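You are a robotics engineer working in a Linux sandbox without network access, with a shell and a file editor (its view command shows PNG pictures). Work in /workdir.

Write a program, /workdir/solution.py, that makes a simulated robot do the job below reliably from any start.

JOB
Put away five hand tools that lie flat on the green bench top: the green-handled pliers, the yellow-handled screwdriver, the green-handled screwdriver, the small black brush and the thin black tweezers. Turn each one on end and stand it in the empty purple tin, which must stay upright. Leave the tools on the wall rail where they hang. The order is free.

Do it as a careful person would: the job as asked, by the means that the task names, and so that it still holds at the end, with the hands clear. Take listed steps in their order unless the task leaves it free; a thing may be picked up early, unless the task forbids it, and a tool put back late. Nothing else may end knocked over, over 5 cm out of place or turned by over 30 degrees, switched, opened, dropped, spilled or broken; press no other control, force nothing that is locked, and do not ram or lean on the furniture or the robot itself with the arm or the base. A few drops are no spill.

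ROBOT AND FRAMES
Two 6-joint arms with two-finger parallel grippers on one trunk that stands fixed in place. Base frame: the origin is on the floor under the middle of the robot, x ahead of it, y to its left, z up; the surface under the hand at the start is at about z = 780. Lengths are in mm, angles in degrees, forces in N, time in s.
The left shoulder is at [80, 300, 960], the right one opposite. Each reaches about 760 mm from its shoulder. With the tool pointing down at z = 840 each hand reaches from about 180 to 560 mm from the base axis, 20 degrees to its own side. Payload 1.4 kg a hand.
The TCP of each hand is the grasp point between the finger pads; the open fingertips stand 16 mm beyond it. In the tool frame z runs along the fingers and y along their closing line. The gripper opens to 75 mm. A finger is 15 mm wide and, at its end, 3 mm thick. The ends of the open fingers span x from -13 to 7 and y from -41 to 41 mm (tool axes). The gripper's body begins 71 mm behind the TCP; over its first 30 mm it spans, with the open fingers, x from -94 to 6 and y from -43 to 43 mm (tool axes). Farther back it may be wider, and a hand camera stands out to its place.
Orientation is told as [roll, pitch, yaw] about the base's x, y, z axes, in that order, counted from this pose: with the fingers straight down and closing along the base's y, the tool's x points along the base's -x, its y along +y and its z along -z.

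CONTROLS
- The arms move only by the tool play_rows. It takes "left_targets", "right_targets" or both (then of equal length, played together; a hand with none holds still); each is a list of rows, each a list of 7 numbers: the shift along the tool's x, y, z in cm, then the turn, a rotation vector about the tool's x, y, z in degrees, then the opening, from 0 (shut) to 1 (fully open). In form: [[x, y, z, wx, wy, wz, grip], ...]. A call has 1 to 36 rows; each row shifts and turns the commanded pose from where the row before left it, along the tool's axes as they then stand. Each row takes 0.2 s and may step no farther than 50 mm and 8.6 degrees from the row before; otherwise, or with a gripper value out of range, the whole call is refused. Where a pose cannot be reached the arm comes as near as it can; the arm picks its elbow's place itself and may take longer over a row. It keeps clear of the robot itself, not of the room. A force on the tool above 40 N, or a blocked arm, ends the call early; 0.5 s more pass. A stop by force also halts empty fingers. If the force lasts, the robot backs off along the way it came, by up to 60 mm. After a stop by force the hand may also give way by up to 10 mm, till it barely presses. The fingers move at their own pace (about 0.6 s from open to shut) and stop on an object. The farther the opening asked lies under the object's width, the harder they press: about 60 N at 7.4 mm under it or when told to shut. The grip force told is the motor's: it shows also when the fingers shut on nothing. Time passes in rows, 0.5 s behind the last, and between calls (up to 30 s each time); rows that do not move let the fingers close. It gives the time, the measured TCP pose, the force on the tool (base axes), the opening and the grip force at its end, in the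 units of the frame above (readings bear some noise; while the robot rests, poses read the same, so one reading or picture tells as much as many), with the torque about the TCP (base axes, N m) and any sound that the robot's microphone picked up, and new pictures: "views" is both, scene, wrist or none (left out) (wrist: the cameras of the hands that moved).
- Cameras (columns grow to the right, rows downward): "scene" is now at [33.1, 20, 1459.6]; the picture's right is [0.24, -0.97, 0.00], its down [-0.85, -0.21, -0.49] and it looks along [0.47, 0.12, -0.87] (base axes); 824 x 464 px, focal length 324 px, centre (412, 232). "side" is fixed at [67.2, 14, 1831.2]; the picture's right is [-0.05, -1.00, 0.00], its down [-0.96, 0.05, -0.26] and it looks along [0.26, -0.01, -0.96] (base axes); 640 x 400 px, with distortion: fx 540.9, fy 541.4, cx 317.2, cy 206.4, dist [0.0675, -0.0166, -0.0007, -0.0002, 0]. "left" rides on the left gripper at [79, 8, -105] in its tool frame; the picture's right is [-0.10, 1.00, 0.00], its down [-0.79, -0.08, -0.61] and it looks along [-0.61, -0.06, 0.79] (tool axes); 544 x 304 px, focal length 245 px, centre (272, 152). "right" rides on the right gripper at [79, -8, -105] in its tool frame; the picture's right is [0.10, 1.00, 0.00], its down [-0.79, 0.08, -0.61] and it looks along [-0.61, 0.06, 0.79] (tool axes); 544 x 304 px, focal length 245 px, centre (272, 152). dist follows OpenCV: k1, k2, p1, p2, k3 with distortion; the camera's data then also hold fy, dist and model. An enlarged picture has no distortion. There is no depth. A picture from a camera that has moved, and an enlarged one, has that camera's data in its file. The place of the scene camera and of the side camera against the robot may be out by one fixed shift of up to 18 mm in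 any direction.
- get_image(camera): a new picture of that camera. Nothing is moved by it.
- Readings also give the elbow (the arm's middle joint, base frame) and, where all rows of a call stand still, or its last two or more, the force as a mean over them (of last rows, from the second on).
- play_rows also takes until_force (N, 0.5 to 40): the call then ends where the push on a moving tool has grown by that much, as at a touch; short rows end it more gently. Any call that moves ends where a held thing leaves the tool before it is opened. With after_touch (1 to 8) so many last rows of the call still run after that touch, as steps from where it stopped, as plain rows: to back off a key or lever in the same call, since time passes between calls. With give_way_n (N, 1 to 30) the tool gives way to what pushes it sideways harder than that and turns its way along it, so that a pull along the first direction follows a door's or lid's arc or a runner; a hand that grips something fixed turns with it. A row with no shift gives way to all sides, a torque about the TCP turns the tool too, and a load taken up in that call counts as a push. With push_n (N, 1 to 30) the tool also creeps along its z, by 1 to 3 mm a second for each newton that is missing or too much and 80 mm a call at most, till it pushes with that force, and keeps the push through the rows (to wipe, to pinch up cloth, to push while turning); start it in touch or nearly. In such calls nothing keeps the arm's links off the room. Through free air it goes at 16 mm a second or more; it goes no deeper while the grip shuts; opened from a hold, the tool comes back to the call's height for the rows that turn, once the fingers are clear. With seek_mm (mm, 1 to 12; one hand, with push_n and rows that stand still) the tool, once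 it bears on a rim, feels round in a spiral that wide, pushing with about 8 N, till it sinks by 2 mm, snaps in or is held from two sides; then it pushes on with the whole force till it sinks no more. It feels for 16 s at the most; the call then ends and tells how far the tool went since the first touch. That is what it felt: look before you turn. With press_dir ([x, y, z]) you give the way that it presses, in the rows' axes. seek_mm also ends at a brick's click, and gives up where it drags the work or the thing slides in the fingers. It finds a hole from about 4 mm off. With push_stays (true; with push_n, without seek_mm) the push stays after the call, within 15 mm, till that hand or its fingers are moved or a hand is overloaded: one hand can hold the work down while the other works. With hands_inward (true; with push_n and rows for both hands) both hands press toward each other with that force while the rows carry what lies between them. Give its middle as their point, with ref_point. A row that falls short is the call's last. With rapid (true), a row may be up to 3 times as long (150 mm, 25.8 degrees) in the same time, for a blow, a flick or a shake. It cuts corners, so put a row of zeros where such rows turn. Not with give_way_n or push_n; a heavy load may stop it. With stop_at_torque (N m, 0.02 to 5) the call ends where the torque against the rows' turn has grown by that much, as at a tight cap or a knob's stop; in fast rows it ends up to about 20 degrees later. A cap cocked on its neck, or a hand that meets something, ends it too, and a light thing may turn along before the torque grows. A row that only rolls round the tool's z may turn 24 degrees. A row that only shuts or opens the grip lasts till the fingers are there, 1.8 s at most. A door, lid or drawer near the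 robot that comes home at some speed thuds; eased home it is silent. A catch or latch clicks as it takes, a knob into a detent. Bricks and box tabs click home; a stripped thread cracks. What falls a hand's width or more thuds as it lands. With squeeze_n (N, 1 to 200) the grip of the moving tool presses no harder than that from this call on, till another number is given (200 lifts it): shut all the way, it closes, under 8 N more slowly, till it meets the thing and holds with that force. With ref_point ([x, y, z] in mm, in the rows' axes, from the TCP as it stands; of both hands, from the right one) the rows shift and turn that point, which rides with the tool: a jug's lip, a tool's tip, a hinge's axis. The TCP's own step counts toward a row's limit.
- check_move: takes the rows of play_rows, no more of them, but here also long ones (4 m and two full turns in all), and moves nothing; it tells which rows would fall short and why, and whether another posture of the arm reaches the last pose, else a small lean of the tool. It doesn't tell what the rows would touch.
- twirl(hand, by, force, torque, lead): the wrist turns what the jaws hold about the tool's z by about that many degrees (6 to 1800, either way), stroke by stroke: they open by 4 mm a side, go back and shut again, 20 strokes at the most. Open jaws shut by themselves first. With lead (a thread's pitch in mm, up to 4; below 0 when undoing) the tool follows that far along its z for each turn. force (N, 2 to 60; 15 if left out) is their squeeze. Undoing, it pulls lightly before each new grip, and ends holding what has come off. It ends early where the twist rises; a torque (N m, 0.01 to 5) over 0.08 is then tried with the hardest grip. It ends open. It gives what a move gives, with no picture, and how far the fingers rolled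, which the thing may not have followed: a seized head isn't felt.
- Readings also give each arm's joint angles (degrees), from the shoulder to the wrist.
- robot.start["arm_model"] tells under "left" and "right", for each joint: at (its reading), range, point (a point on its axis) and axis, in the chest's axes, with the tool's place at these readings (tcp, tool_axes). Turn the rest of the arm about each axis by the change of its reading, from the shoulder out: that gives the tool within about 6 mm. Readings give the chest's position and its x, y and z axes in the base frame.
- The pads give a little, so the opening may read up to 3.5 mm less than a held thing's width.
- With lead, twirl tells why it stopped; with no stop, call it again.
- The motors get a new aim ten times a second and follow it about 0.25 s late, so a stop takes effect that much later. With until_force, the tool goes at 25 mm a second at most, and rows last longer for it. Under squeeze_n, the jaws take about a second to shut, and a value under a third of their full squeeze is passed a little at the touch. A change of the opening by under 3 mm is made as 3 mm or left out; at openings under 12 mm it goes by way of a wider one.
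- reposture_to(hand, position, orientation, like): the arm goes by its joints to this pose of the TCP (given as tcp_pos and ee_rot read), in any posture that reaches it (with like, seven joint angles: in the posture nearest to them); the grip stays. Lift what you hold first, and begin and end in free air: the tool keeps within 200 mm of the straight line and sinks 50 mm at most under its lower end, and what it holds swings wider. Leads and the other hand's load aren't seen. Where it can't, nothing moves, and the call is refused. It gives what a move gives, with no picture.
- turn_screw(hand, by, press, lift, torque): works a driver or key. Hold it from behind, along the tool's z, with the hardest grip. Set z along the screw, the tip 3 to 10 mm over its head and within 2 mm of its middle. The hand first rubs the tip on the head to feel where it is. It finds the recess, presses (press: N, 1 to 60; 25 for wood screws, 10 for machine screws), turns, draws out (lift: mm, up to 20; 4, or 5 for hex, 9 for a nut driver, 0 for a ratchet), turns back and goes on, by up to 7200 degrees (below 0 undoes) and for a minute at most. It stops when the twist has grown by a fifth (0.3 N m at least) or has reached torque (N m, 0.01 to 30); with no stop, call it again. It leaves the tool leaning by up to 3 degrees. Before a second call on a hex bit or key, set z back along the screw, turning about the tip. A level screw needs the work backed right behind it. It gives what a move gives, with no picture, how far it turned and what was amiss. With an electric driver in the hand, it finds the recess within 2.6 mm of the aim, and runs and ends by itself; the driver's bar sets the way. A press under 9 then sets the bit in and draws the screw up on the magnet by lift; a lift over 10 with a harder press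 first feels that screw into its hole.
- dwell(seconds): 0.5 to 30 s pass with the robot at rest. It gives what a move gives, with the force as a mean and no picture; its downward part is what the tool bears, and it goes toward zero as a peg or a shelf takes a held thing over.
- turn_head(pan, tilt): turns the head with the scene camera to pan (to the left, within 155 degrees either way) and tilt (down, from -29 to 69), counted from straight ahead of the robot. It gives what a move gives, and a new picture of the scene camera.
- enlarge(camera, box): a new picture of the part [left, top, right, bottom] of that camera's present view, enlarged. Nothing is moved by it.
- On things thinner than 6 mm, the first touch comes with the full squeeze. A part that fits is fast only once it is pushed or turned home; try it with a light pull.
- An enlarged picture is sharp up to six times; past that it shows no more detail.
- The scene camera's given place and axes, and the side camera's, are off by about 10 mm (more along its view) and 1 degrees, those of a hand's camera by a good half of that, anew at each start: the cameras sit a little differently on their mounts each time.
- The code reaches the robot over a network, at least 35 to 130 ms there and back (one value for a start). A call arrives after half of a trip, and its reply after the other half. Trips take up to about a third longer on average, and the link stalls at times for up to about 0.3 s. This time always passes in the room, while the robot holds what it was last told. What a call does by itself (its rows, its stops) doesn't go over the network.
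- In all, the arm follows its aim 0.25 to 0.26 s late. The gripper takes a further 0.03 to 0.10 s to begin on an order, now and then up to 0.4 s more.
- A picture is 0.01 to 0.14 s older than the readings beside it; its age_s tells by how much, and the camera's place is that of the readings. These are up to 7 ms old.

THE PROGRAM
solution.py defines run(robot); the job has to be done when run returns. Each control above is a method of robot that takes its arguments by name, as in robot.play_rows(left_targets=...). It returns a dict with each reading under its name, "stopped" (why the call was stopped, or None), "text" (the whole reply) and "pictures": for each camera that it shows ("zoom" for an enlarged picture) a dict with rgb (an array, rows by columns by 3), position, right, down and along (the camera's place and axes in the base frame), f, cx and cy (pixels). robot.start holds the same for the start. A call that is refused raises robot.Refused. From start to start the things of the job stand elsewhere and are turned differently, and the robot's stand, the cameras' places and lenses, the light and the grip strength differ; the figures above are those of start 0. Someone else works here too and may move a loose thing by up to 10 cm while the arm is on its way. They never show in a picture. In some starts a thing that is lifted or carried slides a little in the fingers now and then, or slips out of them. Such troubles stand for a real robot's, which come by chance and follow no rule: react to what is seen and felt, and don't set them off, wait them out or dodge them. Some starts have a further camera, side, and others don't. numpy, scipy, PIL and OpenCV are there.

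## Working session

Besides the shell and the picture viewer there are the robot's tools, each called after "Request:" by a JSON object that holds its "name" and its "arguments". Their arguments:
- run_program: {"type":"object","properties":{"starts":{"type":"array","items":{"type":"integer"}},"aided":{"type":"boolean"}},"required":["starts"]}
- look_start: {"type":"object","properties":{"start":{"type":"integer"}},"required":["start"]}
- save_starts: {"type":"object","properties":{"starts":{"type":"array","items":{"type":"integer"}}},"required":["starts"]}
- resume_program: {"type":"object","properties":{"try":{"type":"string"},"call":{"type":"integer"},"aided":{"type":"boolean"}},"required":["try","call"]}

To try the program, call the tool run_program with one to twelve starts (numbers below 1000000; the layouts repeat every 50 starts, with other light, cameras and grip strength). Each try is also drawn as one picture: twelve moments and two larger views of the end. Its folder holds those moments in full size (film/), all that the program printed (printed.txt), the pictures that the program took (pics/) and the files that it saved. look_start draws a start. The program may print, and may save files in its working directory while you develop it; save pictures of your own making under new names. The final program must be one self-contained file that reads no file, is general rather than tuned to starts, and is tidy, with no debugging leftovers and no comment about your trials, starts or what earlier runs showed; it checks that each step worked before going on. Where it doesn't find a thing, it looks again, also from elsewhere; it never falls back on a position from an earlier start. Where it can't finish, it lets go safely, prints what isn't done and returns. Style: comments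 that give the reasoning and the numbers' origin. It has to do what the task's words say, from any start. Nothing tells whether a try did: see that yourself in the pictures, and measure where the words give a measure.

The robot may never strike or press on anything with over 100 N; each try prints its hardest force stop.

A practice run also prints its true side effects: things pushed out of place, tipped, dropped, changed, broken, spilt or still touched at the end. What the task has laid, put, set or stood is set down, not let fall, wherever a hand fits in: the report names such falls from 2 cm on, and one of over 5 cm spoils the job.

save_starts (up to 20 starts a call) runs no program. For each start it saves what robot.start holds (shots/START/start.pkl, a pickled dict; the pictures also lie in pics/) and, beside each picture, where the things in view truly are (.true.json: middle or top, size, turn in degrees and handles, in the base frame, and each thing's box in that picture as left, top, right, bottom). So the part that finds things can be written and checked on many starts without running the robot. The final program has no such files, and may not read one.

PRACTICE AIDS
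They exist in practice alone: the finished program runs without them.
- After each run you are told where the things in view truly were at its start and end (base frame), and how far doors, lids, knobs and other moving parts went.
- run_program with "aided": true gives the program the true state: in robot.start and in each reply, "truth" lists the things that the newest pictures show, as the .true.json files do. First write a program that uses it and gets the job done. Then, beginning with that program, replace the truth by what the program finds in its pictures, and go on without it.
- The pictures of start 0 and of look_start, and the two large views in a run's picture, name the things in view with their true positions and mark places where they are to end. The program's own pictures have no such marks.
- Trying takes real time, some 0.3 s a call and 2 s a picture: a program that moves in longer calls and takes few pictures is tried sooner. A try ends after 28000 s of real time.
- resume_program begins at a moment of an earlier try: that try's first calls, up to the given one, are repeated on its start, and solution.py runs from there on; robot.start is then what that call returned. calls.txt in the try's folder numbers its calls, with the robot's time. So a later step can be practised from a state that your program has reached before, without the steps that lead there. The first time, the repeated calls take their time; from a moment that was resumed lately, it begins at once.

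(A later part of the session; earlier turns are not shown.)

View /workdir/v/b.png

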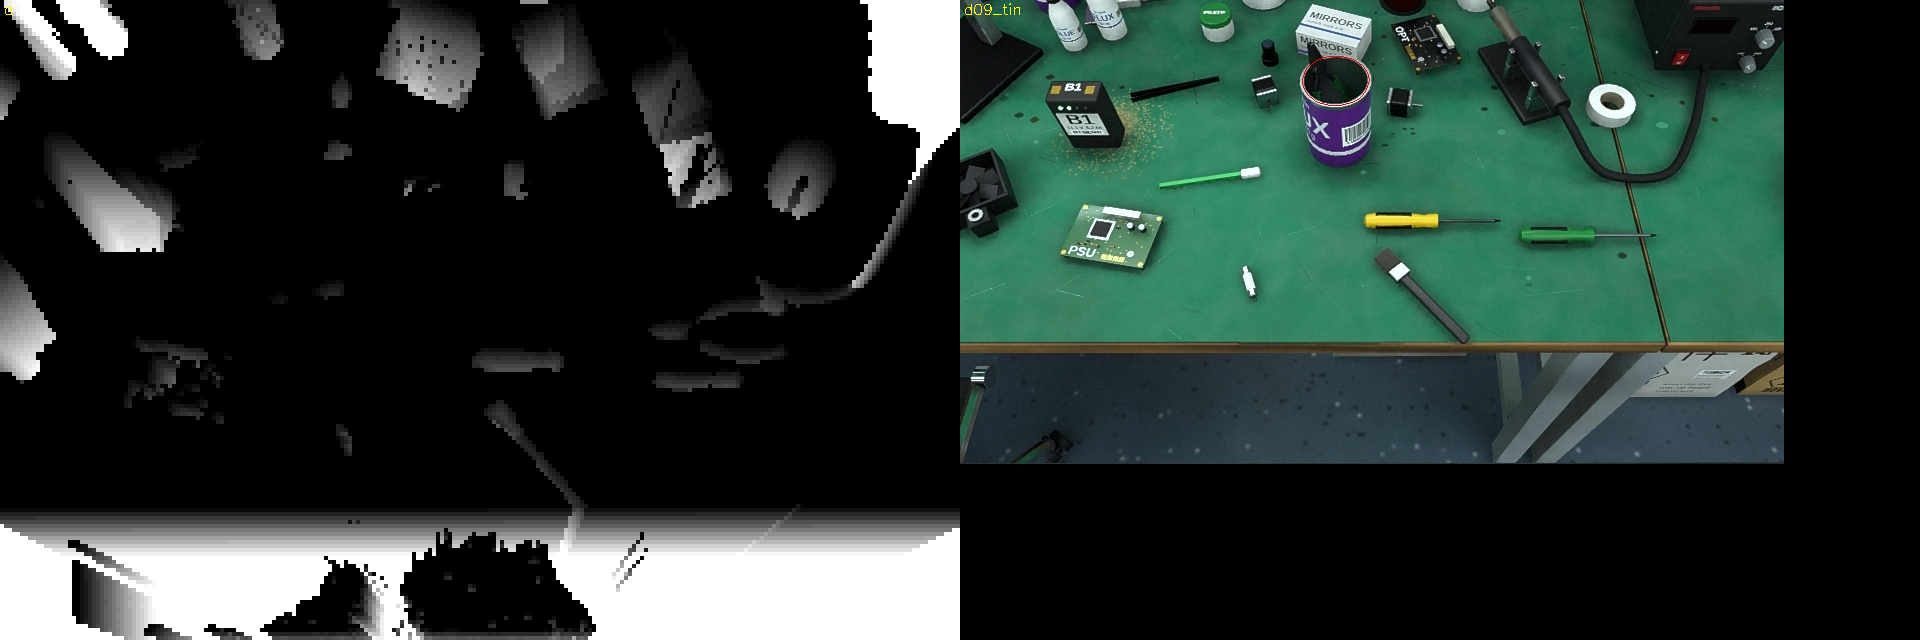

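```bash
cd /workdir && ls && wc -l src/*.py && cat build.sh && cat src/p1_base.py
```

```text
__pycache__
build.sh
dev
pics
runs
shots
solution.py
src
src_007
src_013
start0
v
  265 src/p1_base.py
  223 src/p2_calib.py
  236 src/p3_things.py
  259 src/p4_plan.py
  151 src/p5_arm.py
  366 src/p6_job.py
 1500 total
#!/bin/sh
# ./build.sh        -> solution.py with development hooks ; ./build.sh final -> without
cd /workdir; if [ "$1" = final ]; then cat src/p*.py > solution.py; else cat src/p*.py dev/debug.py $1 > solution.py; fi
python3 -m py_compile solution.py && python3 -m pyflakes solution.py 2>/dev/null; wc -l solution.py
"""Stand five hand tools in the purple tin.

The arms' readings are out by millimetres and degrees, so the program first
matches the hand cameras against the head camera's map of the bench and fits a
model of those errors.  Then, tool by tool, it finds the tool, takes it near
one end, turns it upright, looks how it hangs in the fingers, lowers it to the
floor of the tin and lets it lean on the far rim, so that the near side stays
free for the next one.  Lengths are in mm, angles in degrees, forces in N.
"""
import itertools
from functools import cache, cached_property

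import cv2
import numpy as np
from scipy import ndimage
from scipy.spatial.transform import Rotation

BENCH = 780.0                       # height of the bench top, as the job gives it
NEAR, FAR, SIDE = 160, 800, 480     # the part of the bench that the hands can get at
TIN_RADIUS, TIN_BORE = 40.0, 36.0   # the tin's outside and inside, measured in pictures
RIM, FLOOR = BENCH + 115, BENCH + 3
X, Y, Z = np.eye(3)
DOWNWARD = np.diag([-1.0, 1.0, -1.0])   # tool axes at roll = pitch = yaw = 0


class Trouble(Exception):
    """A step did not work; the caller looks again and tries anew."""


class Stuck(Exception):
    """Nothing more can be tried."""


# ---------------------------------------------------------------- geometry

def unit(v):
    return v / np.linalg.norm(v)


def turn(vector):
    """Rotation matrix of a rotation vector in degrees."""
    return cv2.Rodrigues(np.radians(np.asarray(vector, float)))[0]


def rotation_vector(matrix):
    return np.degrees(cv2.Rodrigues(np.ascontiguousarray(matrix))[0].ravel())


def cross(u, v):
    return np.array([u[1] * v[2] - u[2] * v[1], u[2] * v[0] - u[0] * v[2], u[0] * v[1] - u[1] * v[0]])


def angle_about(axis, u, v):
    """The turn about a unit axis that takes u towards v."""
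    return np.degrees(np.arctan2(axis @ cross(u, v), u @ v - (axis @ u) * (axis @ v)))


def frame(axes=np.eye(3), origin=(0, 0, 0)):
    pose = np.eye(4)
    pose[:3, :3], pose[:3, 3] = axes, origin
    return pose


def nudge(x):
    """Pose of a shift x[:3] and a rotation vector x[3:]."""
    return frame(turn(x[3:]), x[:3])


def shifted(pose, by):
    return frame(pose[:3, :3], pose[:3, 3] + by)


def carry(pose, points):
    return np.asarray(points, float) @ pose[:3, :3].T + pose[:3, 3]


def disc(radius):
    return cv2.getStructuringElement(cv2.MORPH_ELLIPSE, (2 * radius + 1,) * 2)


def grow(mask, radius):
    """Dilates a mask, or erodes it for a radius below zero."""
    change = cv2.dilate if radius > 0 else cv2.erode
    return change(mask.astype(np.uint8), disc(abs(radius))) > 0


def blur(image, sigma):
    return cv2.GaussianBlur(image.astype(np.float32), (0, 0), sigma)


def climb(score, x, steps, halvings=4):
    """Pattern search for the top of score; rows of steps are the directions."""
    x, steps = np.array(x, float), np.array(steps, float)
    best = score(x)
    for _ in range(halvings):
        for _ in range(12):
            before = best
            for step in (*steps, *-steps):
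                trial = score(x + step)
                if trial > best:
                    best, x = trial, x + step
            if best == before:
                break
        steps = steps / 2
    return x, best


# ---------------------------------------------------------------- the arm's joints

class Chain:
    """Kinematics of one arm, from the axes that robot.start tells."""

    def __init__(self, start, side):
        model = start["arm_model"][side]
        chest = frame(np.array(start["chest axes"]).T, start["chest position"])
        self.real = [i for i, (low, high) in enumerate(model["range"]) if high > low]
        self.zero = np.array(model["at"])[self.real]
        self.low, self.high = np.array(model["range"])[self.real].T
        self.points = carry(chest, model["point"])[self.real]
        self.axes = np.array([unit(chest[:3, :3] @ model["axis"][i]) for i in self.real])
        self.home = chest @ frame(turn(rotation_vector(np.array(model["tool_axes"]).T)), model["tcp"])
        # The last degrees to a straight elbow add no reach, and rows fall short there.
        upper, fore = np.diff(self.points[1:4], axis=0)
        self.low[2] = self.zero[2] - angle_about(self.axes[2], upper, fore) + 10
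        # The last two axes meet at right angles; that point is the wrist.
        self.wrist = self.points[4] + self.axes[4] * (self.axes[4] @ (self.points[5] - self.points[4]))

    def links(self, q):
        """How far each link is carried from its place at the start."""
        moves, move = [], np.eye(4)
        for point, axis, angle in zip(self.points, self.axes, q - self.zero):
            rotation = turn(axis * angle)
            move = move @ frame(rotation, point - rotation @ point)
            moves.append(move)
        return moves

    def forward(self, q):
        return self.links(q)[-1] @ self.home

    def skeleton(self, q):
        """Shoulder, elbow, the forearm's end and the two ends of the wrist's motor."""
        moves = self.links(q)
        return np.vstack([carry(moves[i], self.points[i]) for i in (1, 2, 3)]
                         + [carry(moves[3], self.wrist + np.outer((-50, 50), self.axes[4]))])

    def inverse(self, pose):
        """Joint angles for a pose, elbow up, or None if it is too far away.

        The wrist lies in the plane of the three parallel axes, which gives the
        base joint; the roll axis then gives the wrist's yaw and pitch, and what
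        is left is a triangle of upper arm and forearm."""
        base, pitch, yaw, roll = self.axes[[0, 1, 4, 5]]
        foot, shoulder, elbow, knuckle = self.points[:4]
        move = pose @ np.linalg.inv(self.home)
        wrist = carry(move, self.wrist)
        swing = angle_about(base, self.wrist - foot, wrist - foot)
        back = turn(-swing * base)
        wrist, rest = foot + back @ (wrist - foot), back @ move[:3, :3]
        aim, level = rest @ roll, unit(roll - pitch * (roll @ pitch))
        across = np.clip(aim @ pitch, -1, 1)
        yawed = across * pitch + np.sqrt(1 - across ** 2) * level
        sway, tilt = angle_about(yaw, roll, yawed), angle_about(pitch, yawed, aim)
        spin = angle_about(roll, yaw, turn(-sway * yaw) @ turn(-tilt * pitch) @ rest @ yaw)
        reach = wrist - turn(tilt * pitch) @ (self.wrist - knuckle) - shoulder
        upper, fore = elbow - shoulder, knuckle - elbow
        cosine = (reach @ reach - upper @ upper - fore @ fore) / (2 * np.sqrt((upper @ upper) * (fore @ fore)))
        if abs(cosine) >= 1:
            return None
        bent = angle_about(pitch, upper, fore)
        bend = np.copysign(np.degrees(np.arccos(cosine)), bent) - bent
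        lift = angle_about(pitch, upper + turn(bend * pitch) @ fore, reach)
        return self.zero + [swing, lift, bend, (tilt - lift - bend + 180) % 360 - 180, sway, spin]

    def loads(self, q):
        """The hand's weight on each joint, as a lever in metres."""
        moves = self.links(q)
        weight = carry(moves[-1] @ self.home, (-40, 0, -90))    # middle of the gripper's body
        return np.array([cross(weight - carry(m, p), -Z) @ (m[:3, :3] @ a)
                         for m, p, a in zip(moves, self.points, self.axes)]) / 1000


# ---------------------------------------------------------------- pictures

class View:
    """One picture with its camera.  pose is the best known place of that camera."""

    def __init__(self, picture):
        self.rgb = picture["rgb"]
        # The given centre counts from the picture's corner, OpenCV from the first pixel's middle.
        self.lens = np.array([[picture["f"], 0, picture["cx"] - 0.5],
                              [0, picture.get("fy", picture["f"]), picture["cy"] - 0.5], [0, 0, 1]])
        if "dist" in picture:
            self.rgb = cv2.undistort(self.rgb, self.lens, np.array(picture["dist"], float))
        axes = np.column_stack([picture["right"], picture["down"], picture["along"]])
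        self.read = self.pose = frame(turn(rotation_vector(axes)), picture["position"])
        self.shape = self.rgb.shape[:2]
        self.open = np.ones(self.shape, bool)       # pixels that the robot itself does not hide

    def project(self, points, pose=None):
        pose = self.pose if pose is None else pose
        rays = (np.asarray(points, float) - pose[:3, 3]) @ pose[:3, :3] @ self.lens.T
        return rays[..., :2] / np.maximum(rays[..., 2:], 1.0)

    def on_bench(self, pixels, pose=None):
        pose = self.pose if pose is None else pose
        rays = np.column_stack([pixels, np.ones(len(pixels))]) @ np.linalg.inv(self.lens).T @ pose[:3, :3].T
        return pose[:3, 3] + rays * ((BENCH - pose[2, 3]) / rays[:, 2])[:, None]

    def plan(self, image, height=BENCH, cell=1):
        """An image of this camera laid on a level plane; rows run along x, columns along y."""
        corner = np.array([NEAR, -SIDE, height]) - self.pose[:3, 3]
        warp = self.lens @ self.pose[:3, :3].T @ np.column_stack([cell * Y, cell * X, corner])
        rows, columns = (FAR - NEAR) // cell, 2 * SIDE // cell
        laid = cv2.warpPerspective(image.astype(np.float32), warp, (columns, rows),
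                                   flags=cv2.INTER_LINEAR | cv2.WARP_INVERSE_MAP)
        laid[np.add.outer(warp[2, 1] * np.arange(rows), warp[2, 0] * np.arange(columns)) < 1 - warp[2, 2]] = 0
        return laid

    def sample(self, mask, points):
        """A mask's values behind points; False outside the picture."""
        u, v = np.rint(self.project(points)).astype(int).T
        inside = (u >= 0) & (v >= 0) & (u < self.shape[1]) & (v < self.shape[0])
        return inside & mask[v * inside, u * inside]

    def draw(self, solids):
        """Mask of convex solids, each given by its corners."""
        mask = np.zeros(self.shape, np.uint8)
        for corners in solids:
            cv2.fillConvexPoly(mask, cv2.convexHull(np.rint(self.project(corners)).astype(np.int32)), 1)
        return mask > 0

    @cached_property
    def colours(self):
        """Masks of colour classes.

        In logarithms of colour ratios the bench lies on a line, blue = 0.3 red,
        whatever the glare and shade; the green grips lie 0.3 off it.  Tint and
        brightness are counted from the bench's own, which takes out the cast."""
        log = np.log(blur(self.rgb, 0.7) + 6)
        light, red, blue = log[..., 1], log[..., 0] - log[..., 1], log[..., 2] - log[..., 1]
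        tint = blue - 0.3 * red
        mat = (red < -0.45) & (light > 4) & (tint > -0.25)
        if mat.sum() > 200:
            tint, light = tint - np.median(tint[mat]), light - np.median(light[mat])
        else:
            light = light - np.log(130)
        black = (light < -0.85) | (cv2.morphologyEx(light, cv2.MORPH_BLACKHAT, disc(2)) > 0.4)
        greenish = (red < -0.3) & ~black
        grip = greenish & (tint < -0.14)
        yellow = ~greenish & (blue < np.interp(light, (-0.8, -0.7, -0.1), (-9, -1.3, -0.5)))     # brown is dim and pale
        purple = (red > 0.12) & (blue > 0.3)
        grey = ~(greenish | yellow | purple)
        dark = grey & (light < -0.35)
        # Seen edge-on, the tweezers' leaves are thinner than a pixel; the shade between them shows all the same.
        shaded = dark | (cv2.morphologyEx(light, cv2.MORPH_BLACKHAT, np.ones((29, 29))) > 0.3)
        return {"bench": greenish & ~grip, "green": grip, "yellow": yellow, "purple": purple, "grey": grey,
                "shaded": shaded, "dull": grey & (light < 0), "white": grey & (light > 0.15),
                "inlaid green": grip | dark, "inlaid yellow": yellow | dark}

    @cached_property
    def bare(self):
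        """Bench, with the stains, crumbs and seams on it: marks under 7 mm are nothing to bump into."""
        distance = (self.pose[2, 3] - BENCH) / max(0.7, -self.pose[2, 2])
        radius = max(1, round(3.2 * self.lens[0, 0] / distance))
        return grow(grow(self.colours["bench"], radius), -radius)
```

```bash
cd /workdir && cat src/p4_plan.py src/p5_arm.py
```

```text
# ---------------------------------------------------------------- what stands in the way

CELL = 4                                # side of the obstacle map's cells
LEVELS = np.arange(CELL / 2, 132, CELL)  # nothing within reach is much taller than the tin
CELL_X, CELL_Y = np.mgrid[NEAR:FAR:CELL, -SIDE:SIDE:CELL]


def heights(sights):
    """Height of what stands on each cell: a column ends where some camera sees bare bench through it."""
    standing, height = np.ones(CELL_X.shape, bool), np.zeros(CELL_X.shape)
    sights = [(view, grow(clear, -1).astype(np.float32)) for view, clear in sights]
    for level in LEVELS:
        for view, clear in sights:
            standing &= view.plan(clear, BENCH + level, CELL) < 0.9
        height[standing] = level + CELL / 2
    return height


class Room:
    """Distances to the things on the bench, the tin among them."""

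    def __init__(self, height, front, tin, stocked):
        self.front, self.tin, self.stocked = front, tin, stocked
        # Shiny faces mirror the bench and come out too small, so everything is widened by a cell.
        height = ndimage.grey_dilation(np.where(CELL_X > front + 16, height, 0), 3)
        self.distance = CELL * (ndimage.distance_transform_edt(LEVELS[:, None, None] > height) - 0.5)

    def gaps(self, points, tin=True):
        x, y, z = points.T
        cells = np.rint([(z - BENCH - LEVELS[0]) / CELL, (x - NEAR) / CELL, (y + SIDE) / CELL]).astype(int)
        gaps = self.distance[tuple(np.clip(cells, 0, np.array(self.distance.shape)[:, None] - 1))]
        gaps = gaps + np.maximum(0, z - BENCH - LEVELS[-1])
        # Beyond the map's height: the robot's own stand, the wall, and the tall gear in the far corners.
        gaps = np.min([gaps, np.maximum(x - NEAR, z - 1020), FAR - x, np.maximum(470 - x, 440 - np.abs(y))], axis=0)
        if tin:
            radius = np.hypot(x - self.tin[0], y - self.tin[1])
            gaps = np.minimum(gaps, np.maximum(radius - TIN_RADIUS, z - RIM))
            if self.stocked:    # leaning tools stand out by up to 20 mm sideways and 45 mm upward
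                gaps = np.minimum(gaps, np.max([radius - TIN_RADIUS - 20, z - RIM - 45, RIM - z], axis=0))
        return gaps


@cache
def hand_points(opening):
    """Points through the hand's solids, and how much less room each needs than the body does.

    Aiming errors grow with the distance from the fingertips, which the hand camera guides."""
    points = np.vstack([np.linspace(a, b, 2 + int(np.linalg.norm(a - b) / 8))
                        for corners in hand_solids(opening) for a, b in itertools.combinations(corners, 2)])
    points = points[np.unique(np.rint(points / 6), axis=0, return_index=True)[1]]
    return points, np.clip(6 + points[:, 2] / 10, 0, 6)


def clearance(room, chain, q, hand, opening, load=(), tin=True):
    """Least gap of the hand, the wrist and the points of a load (in the tool frame) to anything."""
    points, allowance = hand_points(opening)
    placed = carry(hand, points)
    gap = min((room.gaps(placed, tin) + allowance).min(), placed[points[:, 2] < -40, 2].min() - BENCH)
    wrist = chain.skeleton(q)[2:]
    gap = min(gap, room.gaps(wrist).min() - 36, wrist[:, 2].min() - BENCH - 36)       # the motors' radius
    if len(load):
        placed = carry(hand, load)
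        gap = min(gap, room.gaps(placed, tin).min(), placed[:, 2].min() - BENCH)
    return gap


def arm_solids(chain, q, hand, opening):
    """The hand and the arm's links as convex solids in the base frame."""
    cube = np.array(list(itertools.product((-42, 42), repeat=3)))
    joints = chain.skeleton(q)
    return ([carry(hand, corners) for corners in hand_solids(opening)]
            + [np.vstack([a + cube, b + cube]) for a, b in zip(joints, joints[1:])])


def crowding(gap):
    """Cost of a gap: none from 20 mm up, steep below the 8 mm that the hand may be out by."""
    return np.inf if gap < 1 else max(0, 20 - gap) / 8 + max(0, 8 - gap) ** 1.5


# ---------------------------------------------------------------- choosing grips and poses

PAD = np.array([1.0, 0.0, 10.0])        # middle of the fingertips' rounding, 6 mm from their end
LEAN = 13                               # a tool let go at this lean falls to the far rim
HOVER = 70
RAISING = np.array([0, -0.6, -0.7, 0.5, 0, 0])      # a turn of the joints that lifts the hand


class Grip:
    """How a hand holds a tool.  held is the tool's pose in the hand's frame.

    With sense 1 the tool's x runs toward the hand camera.  tilt leans the hand
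    along the tool, away from the camera's side, and roll leans it sideways."""

    def __init__(self, side, tool, along, width, sense, tilt, roll):
        self.side, self.tool, self.along, self.width, self.sense = side, tool, along, width, sense
        self.opening = max(width, 10) + (26 if roll == 0 else 16)
        # A hand that leans sideways stands on one finger, and sinks as that finger closes.
        self.sink = (self.opening - width) / 2 * np.sin(np.radians(abs(roll)))
        axes = turn(X * roll) @ np.diag([sense, -sense, -1.0]) @ turn(Y * tilt)
        pad = np.array([along, 0, 6 - tool.axis_height + (width / 2 + 2) * np.sin(np.radians(abs(roll)))])
        self.on_tool = frame(axes, pad - axes @ PAD)
        self.held = np.linalg.inv(self.on_tool)
        self.tilt, self.roll = tilt, roll

    def hand(self, place):
        return self.tool.lying(*place) @ self.on_tool

    @property
    def foot(self):
        """The end that goes into the tin, in the hand's frame."""
        return carry(self.held, X * self.tool.length * (self.sense > 0))

    def upright(self, foot, azimuth):
        """Hand pose that has the tool's foot at a point, its top leaning the way the hand points."""
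        down = self.sense * self.held[:3, 0]
        across = unit(Y - down * down[1])
        wanted = turn(Z * azimuth) @ turn(Y * LEAN) @ np.column_stack([-Z, Y, X])
        axes = wanted @ np.column_stack([down, across, cross(down, across)]).T
        return frame(axes, foot - axes @ self.foot)


class Planner:
    """Picks the cheapest of many candidates.  Costs add up crowding, awkward angles and earlier failures."""

    def __init__(self, calibration, room, failures):
        self.calibration, self.room, self.failures = calibration, room, failures
        self.approaches = {}

    def cost(self, side, hand, opening, load=(), tin=True):
        q = self.calibration.joints(side, hand)
        if q is None:
            return np.inf
        return crowding(clearance(self.room, self.calibration.chains[side], q, hand, opening, load, tin))

    def raised(self, side, hand, height):
        """The pose higher up, pointing outward no more than the wrist's limit and the reach ask for."""
        outward = hand[:3, 3] - self.calibration.chains[side].points[0]
        for pitch in range(0, 32, 2):
            pose = frame(turn(pitch * unit(cross(outward, Z))) @ hand[:3, :3], hand[:3, 3] + Z * height)
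            if self.calibration.joints(side, pose) is not None:
                return pose
        return None

    def grip_cost(self, grip, place, failures=None):
        hand = shifted(grip.hand(place), Z * grip.sink)
        cost = self.cost(grip.side, hand, grip.opening)
        if cost < np.inf:
            # The tool may turn out to lie a little farther off, and the hand has to get above it.
            farther = shifted(hand, 10 * unit((hand[:3, 3] - self.calibration.chains[grip.side].points[0]) * (1, 1, 0)))
            hover = self.raised(grip.side, hand, HOVER)
            if self.calibration.joints(grip.side, farther, 8) is None or hover is None:
                return np.inf
            cost += self.cost(grip.side, hover, 75) / 2
        return cost + (grip.roll / 14) ** 2 + sum(
            2 + (old.sense == grip.sense) + (old.tilt == grip.tilt) + (old.roll == grip.roll)
            for old in (self.failures if failures is None else failures) if (old.tool, old.side, old.along) == (grip.tool, grip.side, grip.along))

    def in_tin(self, grip, azimuth, lane, height):
        """Hand pose with the foot in a lane.  At the mouth the foot keeps nearer the middle, clear of the rim."""
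        share = np.interp(height, (FLOOR + 30, RIM), (1, 0.6))
        offset = turn(Z * azimuth)[:2, :2] @ lane * share
        return grip.upright(np.array([*(self.room.tin + offset), height]), azimuth)

    def deepest(self, grip, azimuth, lane):
        """Lowest height of the foot at which the fingers stay 5 mm above the rim."""
        points = carry(self.in_tin(grip, azimuth, lane, FLOOR), hand_points(grip.width + 16)[0])
        over_rim = np.abs(np.hypot(*(points[:, :2] - self.room.tin).T) - TIN_RADIUS + 2) < 9
        return FLOOR + RIM + 5 - points[over_rim, 2].min()

    def approach(self, grip):
        """Cost and azimuth of the best way to the tin: somewhat from the side, so that the head sees it."""
        x, y = self.room.tin - self.calibration.chains[grip.side].points[0, :2]
        outward, inward = np.degrees(np.arctan2(y, x)), 1 if grip.side == "right" else -1
        options = []
        for swing in range(-30, 50, 10):
            azimuth = outward + inward * swing
            poses = [self.in_tin(grip, azimuth, grip.tool.lane, height) for height in (FLOOR, RIM + 65)]
            cost = sum(self.cost(grip.side, pose, grip.width + 16, tin=False) for pose in poses)
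            roomy = all(self.calibration.joints(grip.side, shifted(pose, 15 * unit(np.array([x, y, 0]))), 8) is not None
                        for pose in poses)
            options.append((cost + abs(swing - 20) / 20 + 3 * (not roomy), azimuth))
        return min(options)

    def standing_grip(self, tool, place, rolls):
        """Cost and the best grip for standing a tool up from a place.  A tilt keeps the hand off the rim."""
        best = np.inf, None
        for side, (rank, (along, width)), tilt, roll in itertools.product(
                self.calibration.chains, enumerate(tool.end_grips), (20, 10, 0), rolls):
            grip = Grip(side, tool, along, width, 1 if along < tool.length / 2 else -1, tilt, roll)
            cost = self.grip_cost(grip, place) + rank + (20 - tilt) / 10
            if cost < best[0]:
                key = side, tool, along, tilt
                if key not in self.approaches:
                    self.approaches[key] = self.approach(grip)[0]
                if cost + self.approaches[key] < best[0]:
                    best = cost + self.approaches[key], grip
        return best

    def showing(self, grip, azimuth, overview):
        """A pose near the tin in which the head sees the held tool against bare bench, and the tin as well."""
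        chain, inward = self.calibration.chains[grip.side], 1 if grip.side == "right" else -1
        spine = carry(grip.held, grip.tool.spine)
        weights = 1 + 2 * (np.linalg.norm(spine - grip.foot, axis=1) < 30)      # the foot matters most
        backdrop, best = grow(overview.bare, -8), (np.inf, None)
        for x, y, height, swing in itertools.product(range(-240, 1, 40), range(-160, 161, 40), (BENCH + 60, RIM + 30), (0, 20)):
            hand = grip.upright(np.array([*(self.room.tin + (x, y)), height]), azimuth + inward * swing)
            cost = np.hypot(x, y) / 100 + swing / 40 + self.cost(grip.side, hand, grip.width, spine)
            points = carry(hand, spine)
            if cost + 8 * np.average(~overview.sample(backdrop, points), weights=weights) < best[0]:
                free = ~overview.draw(arm_solids(chain, self.calibration.joints(grip.side, hand), hand, grip.width))
                cost += 8 * np.average(~overview.sample(backdrop & free, points), weights=weights)
                cost += 3 * (~overview.sample(free, circle(self.room.tin, TIN_RADIUS + 15, RIM))).mean()
                best = min(best, (cost, hand), key=lambda option: option[0])
        return best[1]

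    def route(self, side, start, goal, opening, load=()):
        """Joint path between two postures, arched as high as it takes to pass everything."""
        chain = self.calibration.chains[side]
        share = np.linspace(0, 1, 25)[:, None]
        options = []
        for arch in (0, 10, 20, 30, 45):
            path = start + (goal - start) * share + arch * np.sin(np.pi * share) ** 0.6 * RAISING
            path = np.clip(path, np.minimum(chain.low + 5, start), np.maximum(chain.high - 5, start))
            gaps = np.array([clearance(self.room, chain, q, self.calibration.hand(side, q), opening, load) for q in path])
            # On the way the arm trails its aim, so it wants 30 mm; at the ends it has what it has.
            wanted = np.minimum(30, np.minimum(gaps[0] + 100 * share[:, 0], gaps[-1] + 100 * share[::-1, 0]))
            options.append((max(0, (wanted - gaps).max()) + arch / 10, arch, path))
            if options[-1][0] < arch / 10 + 1:
                break
        return min(options)[2][1:]

    def free_places(self, tool):
        """Places where a tool would lie well within the bench with 20 mm round it, nearest first."""
        places = []
        for place in itertools.product(range(270, 500, 30), range(-300, 330, 30), range(0, 360, 30)):
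            points = carry(tool.lying(*place), tool.spine)
            if points[:, 0].min() > self.room.front + 40 and self.room.gaps(points).min() > 20:
                places.append(place)
        return sorted(places, key=lambda p: np.hypot(*(p[:2] - tool.place[:2])) + abs((p[2] - tool.place[2] + 180) % 360 - 180))

    def fetch(self, tool):
        """Cost, grip and goal for moving a tool to where it can be stood up from."""
        grips = [Grip(side, tool, along, width, sense, tilt, roll) for side, (along, width), sense, tilt, roll in
                 itertools.product(self.calibration.chains, tool.grips, (1, -1), range(-40, 30, 10), tool.rolls)]
        costs = [self.grip_cost(grip, tool.place) + abs(grip.tilt) / 30 + abs(grip.along - tool.length / 2) / 60
                 + 2 * (grip.width < 5) for grip in grips]
        ranked = [(costs[i], grips[i]) for i in np.argsort(costs)[:12] if costs[i] < np.inf]
        best = np.inf, None, None
        for rank, place in enumerate(self.free_places(tool)[:300]):
            for cost, grip in ranked:
                cost += rank / 100 + self.cost(grip.side, grip.hand(place), grip.opening)
                if cost < best[0] and self.raised(grip.side, grip.hand(place), HOVER) is not None:
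                    cost += self.standing_grip(tool, place, (0,))[0]
                    if cost < best[0]:
                        best = cost, grip, place
                    break
        return best


# ---------------------------------------------------------------- moving an arm

# Postures, alike for both arms since their joints are mirrored.
PARKED = np.array([-50, 5, 75, 70, 90, 0.0])        # out to the side, clear of the head's sight
READY = np.array([10, 15, 75, 70, 90, 0.0])         # high over the bench
# Postures for calibrating: the hand camera sees the bench, and every joint goes through its working range.
SURVEY = np.array([[0, 22, 78, 72, 90, 0], [12, 38, 54, 74, 72, 95], [22, 30, 74, 68, 112, -100],
                   [45, 26, 74, 70, 90, 0], [60, 30, 76, 46, 140, -85], [32, 22, 88, 30, 70, 95]], float)
FRICTION = np.array([0.1, 0.7, 0.7, 0.3, 0.3, 0.2])     # how far each joint stops short of its aim


class Arm:
    """Rows move the commanded pose, not the measured one, so the arm keeps track of its own aim."""

    def __init__(self, robot, readings, calibration, side):
        self.robot, self.readings, self.calibration, self.side = robot, readings, calibration, side
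        self.chain = calibration.chains[side]
        self.aim, self.slack, self.opening = self.q, np.zeros(6), 75

    @property
    def q(self):
        return np.array(self.readings[f"{self.side}_joint angles"])[self.chain.real]

    @property
    def pose(self):
        return self.calibration.hand(self.side, self.q)

    @property
    def width(self):
        return self.readings[f"{self.side}_grip_width"]

    @property
    def holds(self):
        """Empty fingers read 0, the squeezed tweezers 1 mm."""
        return self.opening == 0 and self.width > 0.5

    def begin(self):
        """Lifts the hand to a pose given outright, after which its aim is known."""
        goal = shifted(self.chain.forward(self.q), 90 * Z)
        angles = Rotation.from_matrix(goal[:3, :3] @ DOWNWARD).as_euler("xyz", degrees=True)
        self.readings.update(self.robot.reposture_to(hand=self.side, position=goal[:3, 3].tolist(), orientation=angles.tolist(),
                                                     like=self.readings[f"{self.side}_joint angles"]))
        self.aim = self.chain.inverse(goal)
        self.slack = self.aim - self.q

    def play(self, rows):
        """Gives the reason why the rows were stopped, or None."""
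        rows = [[float(value) for value in row] for row in rows]
        for first in range(0, len(rows), 36):
            reply = self.robot.play_rows(**{f"{self.side}_targets": rows[first:first + 36]})
            self.readings.update(reply)
            if reply["stopped"]:
                break
        # After a stop, or a row that fell short, the robot aims where the hand has got to.
        if reply["stopped"] or np.abs(self.aim - self.q).max() > 8:
            self.aim, self.slack = self.q, np.zeros(6)
        return reply["stopped"]

    def follow(self, path, pace=1.0, opening=None):
        """Goes through joint readings, at up to pace times 40 mm and 7 degrees a row."""
        aims = [self.aim]
        for step in np.diff([self.q, *path], axis=0):
            slack = np.where(np.abs(step) > 0.08, FRICTION * np.sign(step), self.slack)
            aims.append(aims[-1] + step + slack - self.slack)
            self.slack = slack
        aims = np.vstack([aims[0]] + [np.linspace(a, b, 2 + int(np.abs(b - a).max() / 3))[1:] for a, b in zip(aims, aims[1:])])

        def steps(joints):
            poses = [self.chain.forward(q) for q in joints]
            moves = [np.linalg.inv(a) @ b for a, b in zip(poses, poses[1:])]
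            return np.array([[*move[:3, 3] / 10, *rotation_vector(move[:3, :3])] for move in moves])

        sizes = np.linalg.norm(steps(aims).reshape(-1, 2, 3), axis=2) / (4 * pace, 7 * pace)
        progress = np.concatenate([[0], np.cumsum(sizes.max(axis=1) + 1e-6)])
        marks = np.linspace(0, progress[-1], 2 + int(progress[-1]))
        rows = steps(np.column_stack([np.interp(marks, progress, joint) for joint in aims.T]))
        opening = self.opening if opening is None else opening
        grips = np.linspace(self.opening, opening, len(rows) + 1)[1:] / 75
        self.aim, self.opening = aims[-1], opening
        return self.play([*np.column_stack([rows, grips]), [0] * 6 + [opening / 75]])

    def travel(self, path, pace=1.0):
        """A move through free air, which nothing should stop."""
        stopped = self.follow(path, pace)
        if stopped or np.abs(self.q - path[-1]).max() > 7:
            raise Trouble(f"the {self.side} arm did not get there: {stopped or 'out of reach'}")

    def joints(self, pose):
        q = None if pose is None else self.calibration.joints(self.side, pose, margin=2)
        if q is None:
            raise Trouble(f"a pose is out of the {self.side} arm's reach")
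        return q

    def line(self, pose):
        """Joint path along which the hand goes straight to a pose."""
        start = self.pose
        shift, spin = pose[:3, 3] - start[:3, 3], rotation_vector(pose[:3, :3] @ start[:3, :3].T)
        path = [self.calibration.joints(self.side, frame(turn(spin * t) @ start[:3, :3], start[:3, 3] + shift * t), margin=0)
                for t in np.linspace(0, 1, 2 + int(np.linalg.norm(shift) / 15))[1:-1]]
        return [q for q in path if q is not None] + [self.joints(pose)]

    def settle(self, pose, within=2.0):
        """Makes up for what the soft joints left over."""
        for _ in range(3):
            miss = np.linalg.inv(pose) @ self.pose
            if np.linalg.norm(miss[:3, 3]) < within and np.linalg.norm(rotation_vector(miss[:3, :3])) < within:
                break
            self.travel([self.joints(pose)])

    def creep(self, pose, press=0):
        """A short step down, aimed press mm too deep; gives how far the hand stays above the pose.

        A stop on force would trip on the joints' friction.  But the joints yield by 2 mm a newton,
        so a blocked step of 20 mm presses with some 10 N at most, and shows in the readings."""
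        goal, owed = shifted(pose, -press * Z), np.zeros(6)
        for _ in range(2):
            stopped = self.follow(self.line(goal), pace=0.2)
            if stopped:
                raise Trouble(f"the {self.side} hand was stopped on its way down: {stopped}")
            owed += self.joints(goal) - self.q
            short = self.pose[2, 3] - pose[2, 3]
            if short < 4:
                return short
            if short > 12:      # more than friction leaves over
                break
        self.follow([self.q - 0.7 * owed])      # eases off
        return short

    def rest(self):
        """Waits till the hand stands still; near a straight elbow it creeps on for a second or two."""
        for _ in range(5):
            before = self.q
            self.readings.update(self.robot.dwell(seconds=0.7))
            if np.abs(self.q - before).max() < 0.15:
                break

    def set_opening(self, opening):
        self.opening = opening
        return self.play([[0] * 6 + [opening / 75]] * 2)

    def picture(self):
        """The hand camera's view, with the fingers masked."""
        view = View(self.robot.get_image(camera=self.side)["pictures"][self.side])
        self.calibration.mounts.setdefault(self.side, np.linalg.inv(self.chain.forward(self.q)) @ view.read)
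        view.pose = self.calibration.mount(self.side)
        # Until the fingertips have been found, the camera's place on the hand is unsure by some 20 pixels.
        view.open = ~grow(view.draw(hand_solids(round(self.width))[:-2]), 5 if self.side in self.calibration.tips else 22)
        view.pose = self.pose @ view.pose
        return view
```

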